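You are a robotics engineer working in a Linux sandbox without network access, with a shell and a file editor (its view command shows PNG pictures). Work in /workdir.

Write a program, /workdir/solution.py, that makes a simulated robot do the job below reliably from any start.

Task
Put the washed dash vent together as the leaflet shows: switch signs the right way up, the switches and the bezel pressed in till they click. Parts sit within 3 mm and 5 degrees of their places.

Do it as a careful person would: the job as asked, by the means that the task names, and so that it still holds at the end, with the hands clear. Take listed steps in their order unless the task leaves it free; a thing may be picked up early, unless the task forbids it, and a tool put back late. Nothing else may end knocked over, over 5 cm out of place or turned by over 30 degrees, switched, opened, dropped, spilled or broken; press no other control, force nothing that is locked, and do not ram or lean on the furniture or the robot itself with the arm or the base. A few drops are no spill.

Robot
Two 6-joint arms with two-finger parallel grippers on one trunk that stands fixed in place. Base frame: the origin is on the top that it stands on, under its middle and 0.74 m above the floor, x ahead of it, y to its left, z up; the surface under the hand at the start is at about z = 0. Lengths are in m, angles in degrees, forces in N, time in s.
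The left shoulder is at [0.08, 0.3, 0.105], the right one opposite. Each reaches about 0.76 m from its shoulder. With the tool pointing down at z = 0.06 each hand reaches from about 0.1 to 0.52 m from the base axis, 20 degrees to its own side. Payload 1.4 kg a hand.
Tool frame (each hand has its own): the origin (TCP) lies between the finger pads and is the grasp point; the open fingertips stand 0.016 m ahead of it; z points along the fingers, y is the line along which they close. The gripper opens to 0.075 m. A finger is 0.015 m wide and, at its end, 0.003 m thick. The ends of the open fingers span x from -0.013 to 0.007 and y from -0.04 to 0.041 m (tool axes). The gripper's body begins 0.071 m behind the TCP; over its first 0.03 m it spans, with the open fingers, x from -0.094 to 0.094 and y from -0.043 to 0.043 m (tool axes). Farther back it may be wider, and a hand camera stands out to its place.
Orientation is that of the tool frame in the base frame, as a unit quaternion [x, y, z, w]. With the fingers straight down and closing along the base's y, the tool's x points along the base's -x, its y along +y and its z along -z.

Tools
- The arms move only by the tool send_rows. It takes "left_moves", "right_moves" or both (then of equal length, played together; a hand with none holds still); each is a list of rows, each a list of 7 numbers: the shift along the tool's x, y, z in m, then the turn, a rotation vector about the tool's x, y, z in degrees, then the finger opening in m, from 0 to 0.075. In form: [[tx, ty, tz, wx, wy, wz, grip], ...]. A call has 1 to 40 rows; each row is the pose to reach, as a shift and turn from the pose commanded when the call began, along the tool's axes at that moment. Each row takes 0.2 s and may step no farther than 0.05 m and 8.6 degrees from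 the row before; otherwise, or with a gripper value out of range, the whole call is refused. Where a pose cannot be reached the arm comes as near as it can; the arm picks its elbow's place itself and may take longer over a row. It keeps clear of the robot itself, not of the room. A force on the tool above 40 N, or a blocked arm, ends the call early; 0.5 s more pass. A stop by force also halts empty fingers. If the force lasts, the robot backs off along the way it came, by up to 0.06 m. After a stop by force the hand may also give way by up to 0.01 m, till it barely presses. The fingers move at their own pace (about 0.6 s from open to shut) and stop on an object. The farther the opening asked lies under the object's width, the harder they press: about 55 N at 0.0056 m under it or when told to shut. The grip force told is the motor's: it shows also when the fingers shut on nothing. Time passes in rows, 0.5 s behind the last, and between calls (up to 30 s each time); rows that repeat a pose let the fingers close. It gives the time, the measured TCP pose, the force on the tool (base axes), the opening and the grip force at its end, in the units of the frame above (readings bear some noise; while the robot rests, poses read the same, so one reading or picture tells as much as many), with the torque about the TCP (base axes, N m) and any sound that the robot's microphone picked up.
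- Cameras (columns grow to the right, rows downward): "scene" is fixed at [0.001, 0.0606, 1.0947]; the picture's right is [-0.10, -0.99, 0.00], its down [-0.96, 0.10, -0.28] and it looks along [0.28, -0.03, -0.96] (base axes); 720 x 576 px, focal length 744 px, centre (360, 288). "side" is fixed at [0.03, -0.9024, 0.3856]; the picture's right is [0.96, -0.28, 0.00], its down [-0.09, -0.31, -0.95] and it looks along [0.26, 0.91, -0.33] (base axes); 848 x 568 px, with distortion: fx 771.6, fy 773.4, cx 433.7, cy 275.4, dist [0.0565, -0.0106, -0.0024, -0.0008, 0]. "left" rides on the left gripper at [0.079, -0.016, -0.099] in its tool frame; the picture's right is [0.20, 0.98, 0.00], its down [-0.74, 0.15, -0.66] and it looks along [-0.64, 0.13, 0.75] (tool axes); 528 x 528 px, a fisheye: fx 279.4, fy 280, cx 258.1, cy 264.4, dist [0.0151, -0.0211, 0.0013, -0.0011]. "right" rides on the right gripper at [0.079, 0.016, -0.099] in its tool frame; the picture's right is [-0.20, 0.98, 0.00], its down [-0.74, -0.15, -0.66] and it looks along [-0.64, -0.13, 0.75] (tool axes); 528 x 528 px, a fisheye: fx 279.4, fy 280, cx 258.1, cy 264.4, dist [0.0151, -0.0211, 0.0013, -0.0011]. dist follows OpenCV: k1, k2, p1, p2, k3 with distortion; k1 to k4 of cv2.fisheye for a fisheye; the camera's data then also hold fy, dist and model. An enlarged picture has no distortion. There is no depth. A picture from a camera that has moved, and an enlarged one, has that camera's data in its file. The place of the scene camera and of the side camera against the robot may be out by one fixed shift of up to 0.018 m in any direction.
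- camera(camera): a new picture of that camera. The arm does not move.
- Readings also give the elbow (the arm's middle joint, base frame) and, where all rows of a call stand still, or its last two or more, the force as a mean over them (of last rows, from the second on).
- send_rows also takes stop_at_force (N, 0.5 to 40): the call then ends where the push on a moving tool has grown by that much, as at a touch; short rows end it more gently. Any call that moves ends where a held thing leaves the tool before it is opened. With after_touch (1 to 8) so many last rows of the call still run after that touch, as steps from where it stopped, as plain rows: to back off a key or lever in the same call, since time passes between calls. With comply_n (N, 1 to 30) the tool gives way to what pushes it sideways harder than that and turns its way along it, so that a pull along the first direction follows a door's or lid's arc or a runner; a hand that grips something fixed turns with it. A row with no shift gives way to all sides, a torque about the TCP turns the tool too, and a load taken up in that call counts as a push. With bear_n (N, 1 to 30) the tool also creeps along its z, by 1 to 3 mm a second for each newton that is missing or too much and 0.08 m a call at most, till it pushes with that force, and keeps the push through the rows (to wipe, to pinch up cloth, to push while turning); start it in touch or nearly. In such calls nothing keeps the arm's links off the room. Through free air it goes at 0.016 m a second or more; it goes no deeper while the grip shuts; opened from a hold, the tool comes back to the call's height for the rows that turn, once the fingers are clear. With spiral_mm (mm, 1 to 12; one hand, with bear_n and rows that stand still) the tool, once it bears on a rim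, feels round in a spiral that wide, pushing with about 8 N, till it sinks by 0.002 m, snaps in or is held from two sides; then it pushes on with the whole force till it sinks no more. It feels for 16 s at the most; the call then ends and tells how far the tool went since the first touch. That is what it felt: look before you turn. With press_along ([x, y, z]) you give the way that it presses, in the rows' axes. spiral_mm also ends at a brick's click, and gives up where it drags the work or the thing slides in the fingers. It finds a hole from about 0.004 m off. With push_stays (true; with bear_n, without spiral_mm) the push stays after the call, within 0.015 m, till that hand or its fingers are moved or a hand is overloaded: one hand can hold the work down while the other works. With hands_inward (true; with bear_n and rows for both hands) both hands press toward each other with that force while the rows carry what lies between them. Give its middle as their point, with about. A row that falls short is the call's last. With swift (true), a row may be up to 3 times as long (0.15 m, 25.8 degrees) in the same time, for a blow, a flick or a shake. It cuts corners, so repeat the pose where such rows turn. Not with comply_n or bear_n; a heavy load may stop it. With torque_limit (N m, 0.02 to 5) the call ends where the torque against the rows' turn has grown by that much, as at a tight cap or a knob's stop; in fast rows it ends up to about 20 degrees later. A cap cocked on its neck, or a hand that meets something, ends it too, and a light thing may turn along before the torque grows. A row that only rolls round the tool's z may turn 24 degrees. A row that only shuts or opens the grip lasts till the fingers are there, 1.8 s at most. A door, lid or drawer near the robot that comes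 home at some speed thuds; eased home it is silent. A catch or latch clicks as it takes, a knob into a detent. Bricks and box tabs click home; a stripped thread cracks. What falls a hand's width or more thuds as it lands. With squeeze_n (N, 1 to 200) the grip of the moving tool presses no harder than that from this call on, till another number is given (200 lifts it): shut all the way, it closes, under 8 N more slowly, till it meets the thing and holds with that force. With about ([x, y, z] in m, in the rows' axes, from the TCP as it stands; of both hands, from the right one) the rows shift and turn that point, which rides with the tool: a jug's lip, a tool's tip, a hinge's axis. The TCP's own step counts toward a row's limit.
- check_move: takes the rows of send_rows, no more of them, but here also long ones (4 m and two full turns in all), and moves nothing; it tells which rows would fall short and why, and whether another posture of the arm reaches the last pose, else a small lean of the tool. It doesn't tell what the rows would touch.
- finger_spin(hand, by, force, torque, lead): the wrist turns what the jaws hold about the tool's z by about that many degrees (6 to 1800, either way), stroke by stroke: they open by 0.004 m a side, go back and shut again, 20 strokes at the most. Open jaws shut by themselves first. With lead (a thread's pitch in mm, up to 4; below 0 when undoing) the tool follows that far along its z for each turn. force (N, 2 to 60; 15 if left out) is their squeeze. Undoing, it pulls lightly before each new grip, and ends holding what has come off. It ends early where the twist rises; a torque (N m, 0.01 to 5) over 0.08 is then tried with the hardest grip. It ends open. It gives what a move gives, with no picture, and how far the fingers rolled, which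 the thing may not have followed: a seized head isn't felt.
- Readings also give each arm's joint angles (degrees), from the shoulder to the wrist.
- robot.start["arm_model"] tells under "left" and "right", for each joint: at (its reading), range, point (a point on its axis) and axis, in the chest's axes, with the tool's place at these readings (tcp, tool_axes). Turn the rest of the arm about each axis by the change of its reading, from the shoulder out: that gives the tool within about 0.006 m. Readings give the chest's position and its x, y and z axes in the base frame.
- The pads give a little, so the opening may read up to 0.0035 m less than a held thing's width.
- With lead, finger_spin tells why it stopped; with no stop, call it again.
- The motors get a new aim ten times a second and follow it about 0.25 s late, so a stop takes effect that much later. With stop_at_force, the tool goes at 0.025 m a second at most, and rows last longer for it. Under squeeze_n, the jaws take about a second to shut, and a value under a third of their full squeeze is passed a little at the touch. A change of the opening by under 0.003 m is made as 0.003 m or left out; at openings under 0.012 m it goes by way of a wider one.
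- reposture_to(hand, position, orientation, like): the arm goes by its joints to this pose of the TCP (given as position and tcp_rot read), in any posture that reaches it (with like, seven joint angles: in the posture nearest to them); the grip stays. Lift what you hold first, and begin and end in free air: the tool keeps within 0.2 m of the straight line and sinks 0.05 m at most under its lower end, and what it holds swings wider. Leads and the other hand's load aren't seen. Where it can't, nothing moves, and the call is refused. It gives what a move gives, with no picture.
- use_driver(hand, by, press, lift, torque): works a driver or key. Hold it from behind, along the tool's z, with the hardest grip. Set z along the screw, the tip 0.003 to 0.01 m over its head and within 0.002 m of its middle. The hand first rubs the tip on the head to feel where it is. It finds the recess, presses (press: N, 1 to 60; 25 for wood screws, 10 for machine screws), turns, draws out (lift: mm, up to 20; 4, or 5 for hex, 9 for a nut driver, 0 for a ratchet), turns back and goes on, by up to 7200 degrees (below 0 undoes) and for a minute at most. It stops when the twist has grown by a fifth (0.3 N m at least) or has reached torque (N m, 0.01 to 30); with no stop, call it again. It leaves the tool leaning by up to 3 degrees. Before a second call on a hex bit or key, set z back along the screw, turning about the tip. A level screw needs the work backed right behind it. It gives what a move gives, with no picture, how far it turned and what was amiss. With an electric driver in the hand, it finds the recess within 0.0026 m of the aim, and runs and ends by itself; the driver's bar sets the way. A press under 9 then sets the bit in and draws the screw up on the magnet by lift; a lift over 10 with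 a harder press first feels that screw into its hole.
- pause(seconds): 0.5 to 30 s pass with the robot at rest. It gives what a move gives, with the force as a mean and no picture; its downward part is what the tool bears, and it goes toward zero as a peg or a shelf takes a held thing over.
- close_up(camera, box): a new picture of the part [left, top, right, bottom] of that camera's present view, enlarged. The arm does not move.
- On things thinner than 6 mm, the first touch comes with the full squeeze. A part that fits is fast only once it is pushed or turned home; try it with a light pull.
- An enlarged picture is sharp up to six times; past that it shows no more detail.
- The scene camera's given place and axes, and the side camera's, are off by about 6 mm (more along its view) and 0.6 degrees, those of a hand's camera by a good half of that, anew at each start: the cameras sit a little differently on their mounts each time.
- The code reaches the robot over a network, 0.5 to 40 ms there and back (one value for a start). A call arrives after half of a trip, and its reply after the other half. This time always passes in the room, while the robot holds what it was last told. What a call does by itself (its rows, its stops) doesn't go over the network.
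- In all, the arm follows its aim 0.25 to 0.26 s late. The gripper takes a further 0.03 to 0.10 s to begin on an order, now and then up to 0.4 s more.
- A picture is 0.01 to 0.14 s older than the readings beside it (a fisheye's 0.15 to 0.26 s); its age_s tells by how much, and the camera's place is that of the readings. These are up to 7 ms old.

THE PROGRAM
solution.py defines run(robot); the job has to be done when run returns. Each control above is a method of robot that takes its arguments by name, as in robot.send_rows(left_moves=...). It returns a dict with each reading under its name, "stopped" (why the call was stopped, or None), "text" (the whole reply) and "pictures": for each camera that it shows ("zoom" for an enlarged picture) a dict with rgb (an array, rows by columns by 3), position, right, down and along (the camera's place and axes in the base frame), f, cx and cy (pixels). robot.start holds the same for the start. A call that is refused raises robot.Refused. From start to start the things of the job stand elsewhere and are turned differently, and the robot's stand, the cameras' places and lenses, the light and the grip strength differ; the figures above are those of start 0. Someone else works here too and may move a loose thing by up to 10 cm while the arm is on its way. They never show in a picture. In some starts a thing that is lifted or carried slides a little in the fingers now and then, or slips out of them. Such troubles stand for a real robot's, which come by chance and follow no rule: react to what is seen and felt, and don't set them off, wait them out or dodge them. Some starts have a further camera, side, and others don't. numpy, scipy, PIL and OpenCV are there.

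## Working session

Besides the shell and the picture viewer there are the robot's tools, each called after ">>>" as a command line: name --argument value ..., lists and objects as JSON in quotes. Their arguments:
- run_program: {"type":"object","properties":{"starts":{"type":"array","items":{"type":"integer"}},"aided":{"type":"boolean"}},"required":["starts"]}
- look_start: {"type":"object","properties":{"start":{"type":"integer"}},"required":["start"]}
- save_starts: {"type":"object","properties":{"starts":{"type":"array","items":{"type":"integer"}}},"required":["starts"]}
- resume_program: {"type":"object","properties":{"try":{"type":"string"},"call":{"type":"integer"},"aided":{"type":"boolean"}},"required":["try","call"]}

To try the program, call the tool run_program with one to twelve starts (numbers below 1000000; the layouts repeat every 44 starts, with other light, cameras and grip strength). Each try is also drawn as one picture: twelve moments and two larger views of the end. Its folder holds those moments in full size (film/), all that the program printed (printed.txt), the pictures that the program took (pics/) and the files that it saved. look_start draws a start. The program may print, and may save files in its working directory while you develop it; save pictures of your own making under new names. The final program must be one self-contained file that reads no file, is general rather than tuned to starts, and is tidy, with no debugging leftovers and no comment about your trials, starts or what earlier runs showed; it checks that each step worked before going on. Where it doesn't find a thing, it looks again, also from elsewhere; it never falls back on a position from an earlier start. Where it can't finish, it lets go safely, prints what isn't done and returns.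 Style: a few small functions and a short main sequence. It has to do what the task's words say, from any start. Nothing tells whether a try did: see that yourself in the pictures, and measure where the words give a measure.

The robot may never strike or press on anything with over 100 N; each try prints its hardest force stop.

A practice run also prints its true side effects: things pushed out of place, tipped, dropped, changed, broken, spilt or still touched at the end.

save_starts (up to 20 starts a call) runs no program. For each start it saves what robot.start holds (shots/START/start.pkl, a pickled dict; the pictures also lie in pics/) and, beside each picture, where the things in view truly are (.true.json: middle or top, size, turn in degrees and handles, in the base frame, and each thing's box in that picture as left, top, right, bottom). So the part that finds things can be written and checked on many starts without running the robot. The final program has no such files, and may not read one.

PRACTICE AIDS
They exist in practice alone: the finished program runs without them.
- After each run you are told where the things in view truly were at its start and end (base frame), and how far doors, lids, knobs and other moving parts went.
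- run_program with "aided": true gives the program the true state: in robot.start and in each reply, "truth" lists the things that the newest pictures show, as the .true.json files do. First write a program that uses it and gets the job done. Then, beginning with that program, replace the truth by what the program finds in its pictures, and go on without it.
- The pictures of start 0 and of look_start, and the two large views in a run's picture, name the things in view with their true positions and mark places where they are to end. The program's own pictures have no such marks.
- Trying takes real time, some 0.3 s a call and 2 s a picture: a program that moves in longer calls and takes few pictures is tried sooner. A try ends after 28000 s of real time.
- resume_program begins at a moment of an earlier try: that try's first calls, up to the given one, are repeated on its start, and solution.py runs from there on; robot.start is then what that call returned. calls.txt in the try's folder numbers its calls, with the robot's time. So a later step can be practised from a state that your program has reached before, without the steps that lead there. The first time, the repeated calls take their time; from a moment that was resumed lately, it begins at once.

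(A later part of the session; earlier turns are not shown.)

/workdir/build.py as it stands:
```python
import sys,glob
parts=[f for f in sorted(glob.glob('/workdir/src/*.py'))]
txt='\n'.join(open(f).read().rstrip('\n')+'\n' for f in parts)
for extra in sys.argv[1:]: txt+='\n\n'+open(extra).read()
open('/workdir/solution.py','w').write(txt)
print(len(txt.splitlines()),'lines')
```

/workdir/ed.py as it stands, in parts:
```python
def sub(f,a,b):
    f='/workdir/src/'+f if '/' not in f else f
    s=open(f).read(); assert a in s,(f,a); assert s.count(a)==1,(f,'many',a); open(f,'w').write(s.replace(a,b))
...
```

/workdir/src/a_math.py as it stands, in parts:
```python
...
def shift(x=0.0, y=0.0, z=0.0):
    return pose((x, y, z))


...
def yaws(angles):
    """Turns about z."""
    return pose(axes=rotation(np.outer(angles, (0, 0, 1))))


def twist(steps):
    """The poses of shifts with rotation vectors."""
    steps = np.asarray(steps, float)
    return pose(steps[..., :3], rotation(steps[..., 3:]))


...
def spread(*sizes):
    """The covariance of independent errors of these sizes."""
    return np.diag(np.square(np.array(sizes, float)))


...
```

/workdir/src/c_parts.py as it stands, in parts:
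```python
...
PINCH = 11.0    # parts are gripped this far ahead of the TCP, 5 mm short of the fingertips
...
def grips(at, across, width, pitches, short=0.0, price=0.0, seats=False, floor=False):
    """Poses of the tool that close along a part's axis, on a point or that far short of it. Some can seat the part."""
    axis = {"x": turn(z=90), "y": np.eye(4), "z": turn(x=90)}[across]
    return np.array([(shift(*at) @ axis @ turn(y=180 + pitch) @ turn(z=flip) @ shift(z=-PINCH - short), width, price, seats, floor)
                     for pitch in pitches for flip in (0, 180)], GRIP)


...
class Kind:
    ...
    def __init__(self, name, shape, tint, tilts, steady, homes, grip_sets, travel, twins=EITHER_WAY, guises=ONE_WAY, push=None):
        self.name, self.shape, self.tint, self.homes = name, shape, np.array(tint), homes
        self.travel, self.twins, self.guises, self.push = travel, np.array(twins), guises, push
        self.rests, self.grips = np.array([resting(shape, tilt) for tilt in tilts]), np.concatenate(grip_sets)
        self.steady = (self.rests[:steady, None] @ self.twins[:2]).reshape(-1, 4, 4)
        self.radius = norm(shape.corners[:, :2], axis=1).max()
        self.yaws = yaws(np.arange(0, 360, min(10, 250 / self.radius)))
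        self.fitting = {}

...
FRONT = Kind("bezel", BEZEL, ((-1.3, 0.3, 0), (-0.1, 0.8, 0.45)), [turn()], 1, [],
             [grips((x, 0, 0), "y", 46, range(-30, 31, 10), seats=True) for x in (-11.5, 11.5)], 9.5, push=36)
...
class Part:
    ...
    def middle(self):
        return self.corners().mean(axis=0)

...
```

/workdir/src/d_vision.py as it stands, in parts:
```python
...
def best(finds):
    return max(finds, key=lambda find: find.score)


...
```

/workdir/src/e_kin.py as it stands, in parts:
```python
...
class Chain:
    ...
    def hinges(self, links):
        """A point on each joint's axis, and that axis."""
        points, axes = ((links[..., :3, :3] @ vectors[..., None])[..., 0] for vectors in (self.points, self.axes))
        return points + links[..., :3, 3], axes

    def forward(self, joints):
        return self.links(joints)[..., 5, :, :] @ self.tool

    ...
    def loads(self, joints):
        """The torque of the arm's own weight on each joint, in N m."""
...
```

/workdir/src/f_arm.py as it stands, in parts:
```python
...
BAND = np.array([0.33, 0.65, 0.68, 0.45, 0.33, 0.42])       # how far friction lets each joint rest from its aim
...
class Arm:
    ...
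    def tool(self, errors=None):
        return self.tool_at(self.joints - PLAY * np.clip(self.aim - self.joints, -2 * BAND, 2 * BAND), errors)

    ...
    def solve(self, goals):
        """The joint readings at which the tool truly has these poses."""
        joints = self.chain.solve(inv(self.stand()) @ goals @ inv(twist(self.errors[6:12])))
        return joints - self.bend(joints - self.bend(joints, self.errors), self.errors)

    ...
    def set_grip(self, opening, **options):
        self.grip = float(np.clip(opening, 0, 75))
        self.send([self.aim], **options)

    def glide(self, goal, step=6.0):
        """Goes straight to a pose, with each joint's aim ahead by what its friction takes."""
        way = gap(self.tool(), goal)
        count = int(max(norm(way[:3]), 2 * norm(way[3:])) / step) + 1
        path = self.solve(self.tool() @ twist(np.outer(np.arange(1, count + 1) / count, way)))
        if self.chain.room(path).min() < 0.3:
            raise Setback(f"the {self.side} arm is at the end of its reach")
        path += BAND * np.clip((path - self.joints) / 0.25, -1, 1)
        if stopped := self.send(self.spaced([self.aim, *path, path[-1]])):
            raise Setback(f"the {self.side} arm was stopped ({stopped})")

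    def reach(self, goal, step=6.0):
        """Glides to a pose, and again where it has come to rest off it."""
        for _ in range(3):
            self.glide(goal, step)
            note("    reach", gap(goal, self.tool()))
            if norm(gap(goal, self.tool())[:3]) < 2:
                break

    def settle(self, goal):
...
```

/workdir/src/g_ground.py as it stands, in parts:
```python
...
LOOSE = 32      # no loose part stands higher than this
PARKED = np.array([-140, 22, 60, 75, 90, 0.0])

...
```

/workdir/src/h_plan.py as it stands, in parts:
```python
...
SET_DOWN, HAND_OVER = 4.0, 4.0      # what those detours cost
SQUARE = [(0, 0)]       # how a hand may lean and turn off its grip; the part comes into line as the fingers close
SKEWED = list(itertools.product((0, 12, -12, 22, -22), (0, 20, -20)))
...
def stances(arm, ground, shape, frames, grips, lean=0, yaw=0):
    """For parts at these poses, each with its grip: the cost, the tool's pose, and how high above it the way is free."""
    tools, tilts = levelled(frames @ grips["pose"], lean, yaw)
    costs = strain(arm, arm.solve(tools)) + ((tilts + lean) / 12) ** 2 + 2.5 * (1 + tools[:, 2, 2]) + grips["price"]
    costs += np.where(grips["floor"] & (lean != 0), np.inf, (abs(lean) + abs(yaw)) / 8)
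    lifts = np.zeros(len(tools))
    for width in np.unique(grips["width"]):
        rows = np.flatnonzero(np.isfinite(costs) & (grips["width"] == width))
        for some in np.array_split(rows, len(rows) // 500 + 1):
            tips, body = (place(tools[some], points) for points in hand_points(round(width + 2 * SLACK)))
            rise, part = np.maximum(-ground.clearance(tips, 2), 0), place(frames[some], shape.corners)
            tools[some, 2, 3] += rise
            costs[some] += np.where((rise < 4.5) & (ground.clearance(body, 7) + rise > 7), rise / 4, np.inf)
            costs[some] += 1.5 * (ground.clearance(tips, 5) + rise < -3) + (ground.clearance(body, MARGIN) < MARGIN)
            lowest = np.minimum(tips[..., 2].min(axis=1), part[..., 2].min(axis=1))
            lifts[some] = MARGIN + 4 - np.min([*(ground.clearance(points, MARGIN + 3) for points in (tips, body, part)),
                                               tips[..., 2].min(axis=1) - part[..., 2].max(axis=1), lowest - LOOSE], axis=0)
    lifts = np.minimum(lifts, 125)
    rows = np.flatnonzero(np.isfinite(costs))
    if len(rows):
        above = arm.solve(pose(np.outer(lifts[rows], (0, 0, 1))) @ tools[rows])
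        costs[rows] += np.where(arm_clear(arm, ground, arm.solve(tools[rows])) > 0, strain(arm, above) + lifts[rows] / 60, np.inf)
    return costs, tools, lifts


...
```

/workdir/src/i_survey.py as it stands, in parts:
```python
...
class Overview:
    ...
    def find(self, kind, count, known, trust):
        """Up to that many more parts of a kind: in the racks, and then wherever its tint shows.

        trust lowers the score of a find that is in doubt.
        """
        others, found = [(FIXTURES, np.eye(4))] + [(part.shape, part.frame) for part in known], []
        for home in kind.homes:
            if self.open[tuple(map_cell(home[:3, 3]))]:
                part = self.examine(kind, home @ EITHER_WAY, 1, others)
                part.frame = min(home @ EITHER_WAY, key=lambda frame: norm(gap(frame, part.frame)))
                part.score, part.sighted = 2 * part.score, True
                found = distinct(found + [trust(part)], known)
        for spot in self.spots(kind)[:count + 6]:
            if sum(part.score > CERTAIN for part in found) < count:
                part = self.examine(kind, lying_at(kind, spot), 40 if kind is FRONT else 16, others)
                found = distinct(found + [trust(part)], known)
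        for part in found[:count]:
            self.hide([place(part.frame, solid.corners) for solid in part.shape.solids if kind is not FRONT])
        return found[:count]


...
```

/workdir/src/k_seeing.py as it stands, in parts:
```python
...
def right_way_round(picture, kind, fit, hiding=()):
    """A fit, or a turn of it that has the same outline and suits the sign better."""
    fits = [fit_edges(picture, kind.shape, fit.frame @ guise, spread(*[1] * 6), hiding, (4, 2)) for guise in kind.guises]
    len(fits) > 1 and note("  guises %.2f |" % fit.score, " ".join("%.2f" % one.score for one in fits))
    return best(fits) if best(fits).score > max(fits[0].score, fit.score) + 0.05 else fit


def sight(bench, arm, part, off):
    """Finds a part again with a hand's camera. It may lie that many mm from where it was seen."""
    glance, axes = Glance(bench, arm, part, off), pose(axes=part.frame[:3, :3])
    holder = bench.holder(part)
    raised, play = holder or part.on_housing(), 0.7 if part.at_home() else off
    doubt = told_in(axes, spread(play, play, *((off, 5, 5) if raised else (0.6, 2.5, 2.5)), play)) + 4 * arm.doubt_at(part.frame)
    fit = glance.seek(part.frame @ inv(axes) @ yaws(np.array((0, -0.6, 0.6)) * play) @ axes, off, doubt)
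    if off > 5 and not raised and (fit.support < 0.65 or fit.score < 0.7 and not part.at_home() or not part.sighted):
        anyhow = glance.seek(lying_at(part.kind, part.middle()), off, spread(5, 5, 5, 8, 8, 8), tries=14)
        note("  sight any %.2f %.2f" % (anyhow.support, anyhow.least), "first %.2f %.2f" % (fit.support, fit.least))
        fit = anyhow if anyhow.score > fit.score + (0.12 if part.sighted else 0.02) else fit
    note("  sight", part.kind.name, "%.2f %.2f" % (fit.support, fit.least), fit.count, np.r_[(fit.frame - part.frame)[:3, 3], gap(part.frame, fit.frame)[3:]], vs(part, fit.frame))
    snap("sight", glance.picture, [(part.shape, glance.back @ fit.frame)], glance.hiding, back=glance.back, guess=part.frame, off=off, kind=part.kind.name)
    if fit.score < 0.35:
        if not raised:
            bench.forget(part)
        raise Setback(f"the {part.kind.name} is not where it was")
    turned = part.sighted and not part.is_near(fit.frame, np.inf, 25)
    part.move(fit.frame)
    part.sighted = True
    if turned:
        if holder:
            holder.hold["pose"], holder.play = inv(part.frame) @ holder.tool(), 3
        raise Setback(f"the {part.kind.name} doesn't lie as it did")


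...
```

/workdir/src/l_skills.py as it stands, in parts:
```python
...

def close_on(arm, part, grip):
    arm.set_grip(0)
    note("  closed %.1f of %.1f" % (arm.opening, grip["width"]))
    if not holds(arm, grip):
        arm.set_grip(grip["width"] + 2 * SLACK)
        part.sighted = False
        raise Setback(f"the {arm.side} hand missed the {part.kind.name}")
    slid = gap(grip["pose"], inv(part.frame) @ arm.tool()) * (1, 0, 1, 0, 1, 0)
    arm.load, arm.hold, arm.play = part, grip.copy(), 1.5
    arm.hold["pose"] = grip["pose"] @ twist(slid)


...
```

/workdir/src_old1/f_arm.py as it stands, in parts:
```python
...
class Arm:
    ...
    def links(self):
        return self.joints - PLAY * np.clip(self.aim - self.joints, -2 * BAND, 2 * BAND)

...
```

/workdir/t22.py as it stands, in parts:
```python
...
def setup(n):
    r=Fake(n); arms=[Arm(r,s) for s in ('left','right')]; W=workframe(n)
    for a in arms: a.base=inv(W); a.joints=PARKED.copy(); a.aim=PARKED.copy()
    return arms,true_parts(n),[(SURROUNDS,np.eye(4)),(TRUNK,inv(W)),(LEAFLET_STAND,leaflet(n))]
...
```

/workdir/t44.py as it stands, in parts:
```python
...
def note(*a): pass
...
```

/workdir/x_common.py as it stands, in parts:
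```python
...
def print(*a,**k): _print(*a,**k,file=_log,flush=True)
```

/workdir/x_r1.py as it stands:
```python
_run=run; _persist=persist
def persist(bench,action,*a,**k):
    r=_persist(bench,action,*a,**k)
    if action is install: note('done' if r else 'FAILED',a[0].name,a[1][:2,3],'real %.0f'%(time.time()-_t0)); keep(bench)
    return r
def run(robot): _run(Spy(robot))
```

```bash
cd /workdir && cp -r src bak/src_032 && cat > p1.py <<'EOF'
from ed import *
sub('src/l_skills.py','''def close_on(arm, part, grip):
    arm.set_grip(0)
''','''def close_on(arm, part, grip):
    """Shuts the fingers on a part. It comes into line between them or jams askew, in which case it can't be seated so."""
    arm.set_grip(0)
''')
sub('src/l_skills.py','''    slid = gap(grip["pose"], inv(part.frame) @ arm.tool()) * (1, 0, 1, 0, 1, 0)
    arm.load, arm.hold, arm.play = part, grip.copy(), 1.5
    arm.hold["pose"] = grip["pose"] @ twist(slid)
''','''    pinch = grip["pose"] @ shift(z=PINCH)
    off = gap(pinch, inv(part.frame) @ arm.tool() @ shift(z=PINCH))
    askew = norm(off[[3, 5]]) > 7 and arm.opening > grip["width"] - 0.45
    arm.load, arm.hold, arm.play = part, grip.copy(), 1.5
    arm.hold["pose"] = pinch @ twist(off * (1, 0, 1, askew, 1, askew)) @ shift(z=-PINCH)
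    arm.hold["seats"] &= not askew
    askew and note("  askew", off)
''')
sub('src/h_plan.py','''np.inf, (abs(lean) + abs(yaw)) / 8)''','''np.inf, (abs(lean) + abs(yaw)) / np.where(grips["width"] > 15, 4, 8))''')
sub('src/h_plan.py','''# how a hand may lean and turn off its grip; the part comes into line as the fingers close''','''# how a hand may lean and turn off its grip''')
sub('src/k_seeing.py','''    return best(fits) if best(fits).score > max(fits[0].score, fit.score) + 0.05 else fit''','''    return best(fits) if best(fits).score > max(fits[0].score, fit.score, 0.5) + 0.05 else fit''')
sub('src/c_parts.py','''        self.yaws = yaws(np.arange(0, 360, min(10, 250 / self.radius)))
''','''        self.yaws, self.leeway = yaws(np.arange(0, 360, min(10, 250 / self.radius))), max(16, self.radius / 3.2)
''')
sub('src/i_survey.py','''40 if kind is FRONT else 16, others)''','''kind.leeway, others)''')
sub('src/k_seeing.py','''part.middle()), off, spread(5, 5, 5, 8, 8, 8), tries=14)''','''part.middle()), part.kind.leeway - 4, spread(5, 5, 5, 8, 8, 8), tries=14)''')
sub('src/f_arm.py','''    def glide(self, goal, step=6.0):''','''    def glide(self, goal, step=6.0, band=BAND):''')
sub('src/f_arm.py','''        path += BAND * np.clip''','''        path += band * np.clip''')
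sub('src/f_arm.py','''        """Glides to a pose, and again where it has come to rest off it."""
        for _ in range(3):
            self.glide(goal, step)
            note("    reach", gap(goal, self.tool()))
            if norm(gap(goal, self.tool())[:3]) < 2:
                break
''','''        """Glides to a pose, and again where it has come to rest off it, then with the lag that each joint has shown."""
        band = BAND
        for _ in range(3):
            self.glide(goal, step, band)
            note("    reach", gap(goal, self.tool()), "lag", (self.aim - self.joints) / BAND, "short", (self.solve(goal) - self.joints) / BAND)
            if norm(gap(goal, self.tool())[:3]) < 2:
                break
            band = np.clip((self.aim - self.joints) * np.sign(self.solve(goal) - self.joints), BAND, 2.2 * BAND)
''')
EOF
python3 p1.py && cat > t47.py <<'EOF'
from t22 import *
arms,parts,fixed=setup(6); a=arms[0]
print(a.chain.limits)
for P in ([-140,22,60,75,90,0],[-140,22,70,84,90,0],[-140,18,75,84,90,0],[-140,10,80,80,90,0],[-140,5,85,80,90,0],[-140,0,90,80,90,0],[-140,-15,85,70,90,0],[-140,10,95,70,90,0]):
    P=np.array(P,float); print(P,a.chain.forward(P)[:3,3],a.chain.forward(P)[:3,2],a.chain.loads(P), 'elbow',a.chain.hinges(a.chain.links(P))[0][2:5].round().tolist())
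EOF
python3 t47.py; grep -c "arm was blocked" runs/032_start*/log.txt; grep -B1 -A1 "arm was blocked" runs/032_start6/log.txt | cut -c1-330 | head -12
```

```text
[[-148.  173.]
 [ -88.  118.]
 [   2.  175.]
 [ -88.   88.]
 [   2.  178.]
 [-118.  118.]]
[-140.   22.   60.   75.   90.    0.] [-251.44  561.26  205.08] [-0.3   0.25 -0.92] [ 0.    7.66  4.6   0.23 -0.    0.  ] elbow [[-31.0, 376.0, 350.0], [-211.0, 527.0, 443.0], [-233.0, 546.0, 375.0]]
[-140.   22.   70.   84.   90.    0.] [-199.48  517.66  158.58] [-0.05  0.04 -1.  ] [ 0.    7.38  4.32 -0.28 -0.    0.  ] elbow [[-31.0, 376.0, 350.0], [-220.0, 535.0, 401.0], [-224.0, 539.0, 328.0]]
[-140.   18.   75.   84.   90.    0.] [-183.63  504.36  161.07] [-0.04  0.03 -1.  ] [ 0.    6.83  4.31 -0.31 -0.    0.  ] elbow [[-18.0, 365.0, 356.0], [-208.0, 525.0, 403.0], [-211.0, 527.0, 329.0]]
[-140.   10.   80.   80.   90.    0.] [-176.89  498.71  180.87] [-0.13  0.11 -0.98] [ 0.    5.86  4.45 -0.12 -0.    0.  ] elbow [[10.0, 342.0, 365.0], [-178.0, 500.0, 425.0], [-188.0, 508.0, 352.0]]
[-140.    5.   85.   80.   90.    0.] [-159.4   484.03  183.87] [-0.13  0.11 -0.98] [ 0.    5.16  4.45 -0.12 -0.    0.  ] elbow [[27.0, 328.0, 368.0], [-161.0, 485.0, 428.0], [-170.0, 493.0, 355.0]]
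[-140.    0.   90.   80.   90.    0.] [-141.77  469.24  184.87] [-0.13  0.11 -0.98] [ 0.    4.45  4.45 -0.12 -0.    0.  ] elbow [[45.0, 313.0, 369.0], [-143.0, 470.0, 429.0], [-153.0, 479.0, 356.0]]
[-140.  -15.   85.   70.   90.    0.] [-156.11  481.27  287.96] [-0.49  0.41 -0.77] [ 0.    2.47  4.58  0.68 -0.    0.  ] elbow [[97.0, 269.0, 360.0], [-64.0, 404.0, 500.0], [-100.0, 434.0, 444.0]]
[-140.   10.   95.   70.   90.    0.] [-166.09  489.65  116.48] [-0.07  0.06 -1.  ] [ 0.    5.86  4.45 -0.25 -0.    0.  ] elbow [[10.0, 342.0, 365.0], [-184.0, 504.0, 360.0], [-189.0, 509.0, 286.0]]
runs/032_start6/log.txt:13
runs/032_start7/log.txt:0
runs/032_start8/log.txt:0
runs/032_start9/log.txt:0
  89.1   aim off [-0.5 -0.4 -1.2  0.  -0.   0. ]
 107.2    CALL 67 {} stopped in row 33 (left hand): the arm was blocked; the commanded pose is now the measured one | left joints allow a turn about the tool's z of: [120.0, -120.0] / stops so far: 1 / stopped in row 33 (left hand): the arm was blocked; the commanded pose is now the measured one
 107.2 SETBACK Setback('the left arm fell short (stopped in row 33 (left hand): the arm was blocked; the commanded pose is now the measured one)') [('visit', 1300), ('park', 1295), ('go', 1291), ('travel', 839)]
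 108.4    CALL 68 {} stopped in row 1 (left hand): the arm was blocked; the commanded pose is now the measured one | left joints allow a turn about the tool's z of: [120.0, -120.0] / stops so far: 2 / stopped in row 1 (left hand): the arm was blocked; the commanded pose is now the measured one
 112.5   locate right 0.94 0.92 500 [ 0.8 -0.1 -0.7  0.1  0.1 -0.1]
--
 450.5   aim off [ 0.4  0.3 -3.  -0.2  0.   0. ]
 470.1    CALL 289 {} stopped in row 21 (left hand): the arm was blocked; the commanded pose is now the measured one | left joints allow a turn about the tool's z of: [120.0, -120.0] / stops so far: 3 / stopped in row 21 (left hand): the arm was blocked; the commanded pose is now the measured one
 470.1 SETBACK Setback('the left arm fell short (stopped in row 21 (left hand): the arm was blocked; the commanded pose is now the measured one)') [('visit', 1300), ('park', 1295), ('go', 1291), ('travel', 839)]
 471.3    CALL 290 {} stopped in row 1 (left hand): the arm was blocked; the commanded pose is now the measured one | left joints allow a turn about the tool's z of: [120.0, -120.0] / stops so far: 4 / stopped in row 1 (left hand): the arm was blocked; the commanded pose is now the measured one
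 475.4   locate right 0.91 0.89 500 [-0.5 -0.1 -0.2  0.  -0.1  0.1]
--
```

```bash
cd /workdir && sed -i 's/PARKED = np.array(\[-140, 22, 60, 75, 90, 0.0\])/PARKED = np.array([-140, 10, 80, 80, 90, 0.0])/' src/g_ground.py && python3 build.py x_dev.py x_r1.py && python3 -c "import solution" && (timeout 560 python3 t22.py $(seq 10 21) > p_a.txt 2>&1 & timeout 560 python3 t22.py $(seq 22 33) > p_b.txt 2>&1; wait; cat p_a.txt p_b.txt | sed 's/?? //g')
```

```text
1956 lines
10 sl:L2h>1 sl:L5h>1 th:L6>1 th:R3>1 ha:R1>1 de:R2>1 lo:R3>2 be:L1>0  6s
11 sl:L2h>1 sl:L1>1 th:R5(0, 20)h>1 th:R1>1 ha:R1tR1>1 de:R1>1 lo:R3>5 be:L1>0  9s
12 sl:L2h>1 sl:L4h>1 th:L11(-12, 0)>1 th:R7(-12, 0)>1 ha:R1>2 de:R1>3 lo:R1>4 be:L1>0  4s
13 sl:L9h>1 sl:L2h>1 th:L4>1 th:R1>1 ha:R1>1 de:R1>1 lo:R1>1 be:L1>0  4s
14 sl:L2h>1 sl:L3h>1 th:R7(12, 0)>1 th:R1>1 ha:R1>1 de:R5(-12, 0)>1 lo:R1tR3>1 be:R1>0  5s
15 sl:R5h>1 sl:L2h>1 th:L9(0, -20)>1 th:R1>1 ha:R1tR1>1 de:R2>1 lo:R1>1 be:L1>0  6s
16 sl:L3>1 sl:L3h>1 th:R1>1 th:R5(0, 20)>1 ha:R2>1 de:R1tR1>1 lo:R1>1 be:R1>0  6s
17 sl:L5h>1 sl:L4h>1 th:R5(-12, 0)>1 th:R3>1 ha:R1tR2>1 de:R6(-12, 0)tR1>1 lo:R9(12, 0)>1 be:R1>0  9s
18 sl:!!no grip gets[  4. 181.] sl:!!no grip gets[190. 250.] th:L3>1 th:R1>1 ha:R1>1 de:R5(12, 0)>1 lo:R1tR1>1 be:L1>0  5s
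19 sl:L3h>1 sl:L17(0, -20)h>1 th:R1>5 th:R1>1 ha:R5(-12, 0)>1 de:R5(-12, 0)>2 lo:R1>1 be:L1>0  6s
20 sl:L1>1 sl:L2h>1 th:R1>1 th:R1>1 ha:R1>1 de:R1>1 lo:R1tR1>1 be:R1>0  5s
21 sl:L2h>1 sl:L6h>1 th:L5>1 th:R1>1 ha:R1tR1>1 de:R2>4 lo:R1>1 be:L1>0  7s
22 sl:L2h>1 sl:L2h>1 th:L5>1 th:R1>1 ha:R1tR1>1 de:R1>1 lo:R2>1 be:L1>0  9s
23 sl:L3h>1 sl:L3tL2h>1 th:R8(0, -20)>1 th:R5(12, 0)>1 ha:R1tR1>1 de:R1tL2>1 lo:R1>1 be:R1>0  9s
24 sl:L6h>1 sl:L2h>1 th:R1>5 th:R2>1 ha:R1>1 de:R2>1 lo:R1>1 be:L1>0  5s
25 sl:R3>1 sl:L2h>1 th:R1>1 th:R1>1 ha:R1>1 de:R1tR1>1 lo:R5(-12, 0)>1 be:R1>0  4s
26 sl:L14(0, -20)h>1 sl:L2h>1 th:R1>5 th:R5(-12, 0)>1 ha:R6(12, 0)>1 de:R1tR1>1 lo:R1>1 be:L1>0  6s
27 sl:L2h>1 sl:L4h>1 th:R1h>1 th:R1>1 ha:R1>1 de:R1>1 lo:R4>1 be:L2>0  5s
28 sl:L5h>1 sl:L6h>1 th:L5(0, -20)>1 th:R1>1 ha:R1tR1>1 de:R1>1 lo:R1tR1>1 be:L1>0  8s
29 sl:R7(0, 20)h>1 sl:L7h>1 th:R1h>1 th:R1>1 ha:R1>1 de:R1tR1>1 lo:R2>1 be:L1>0  6s
30 sl:L10h>1 sl:L2h>1 th:R1>5 th:R2>1 ha:R1>1 de:R1>1 lo:R1>5 be:L1>0  6s
31 sl:L2h>1 sl:L2h>1 th:R1>1 th:R1>1 ha:R8(-12, 0)tR1>1 de:R1>1 lo:R1tR1>1 be:R1>0  7s
32 sl:L2h>1 sl:L3h>1 th:L4>1 th:R3(-12, 0)>1 ha:R1>2 de:R1tL1>1 lo:R1tL2>1 be:L1>0  7s
33 sl:R5hh>1 sl:L2h>1 th:R1>5 th:R5>1 ha:R1>1 de:R1tR1>1 lo:R5(12, 0)>1 be:L1>0  8s
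```

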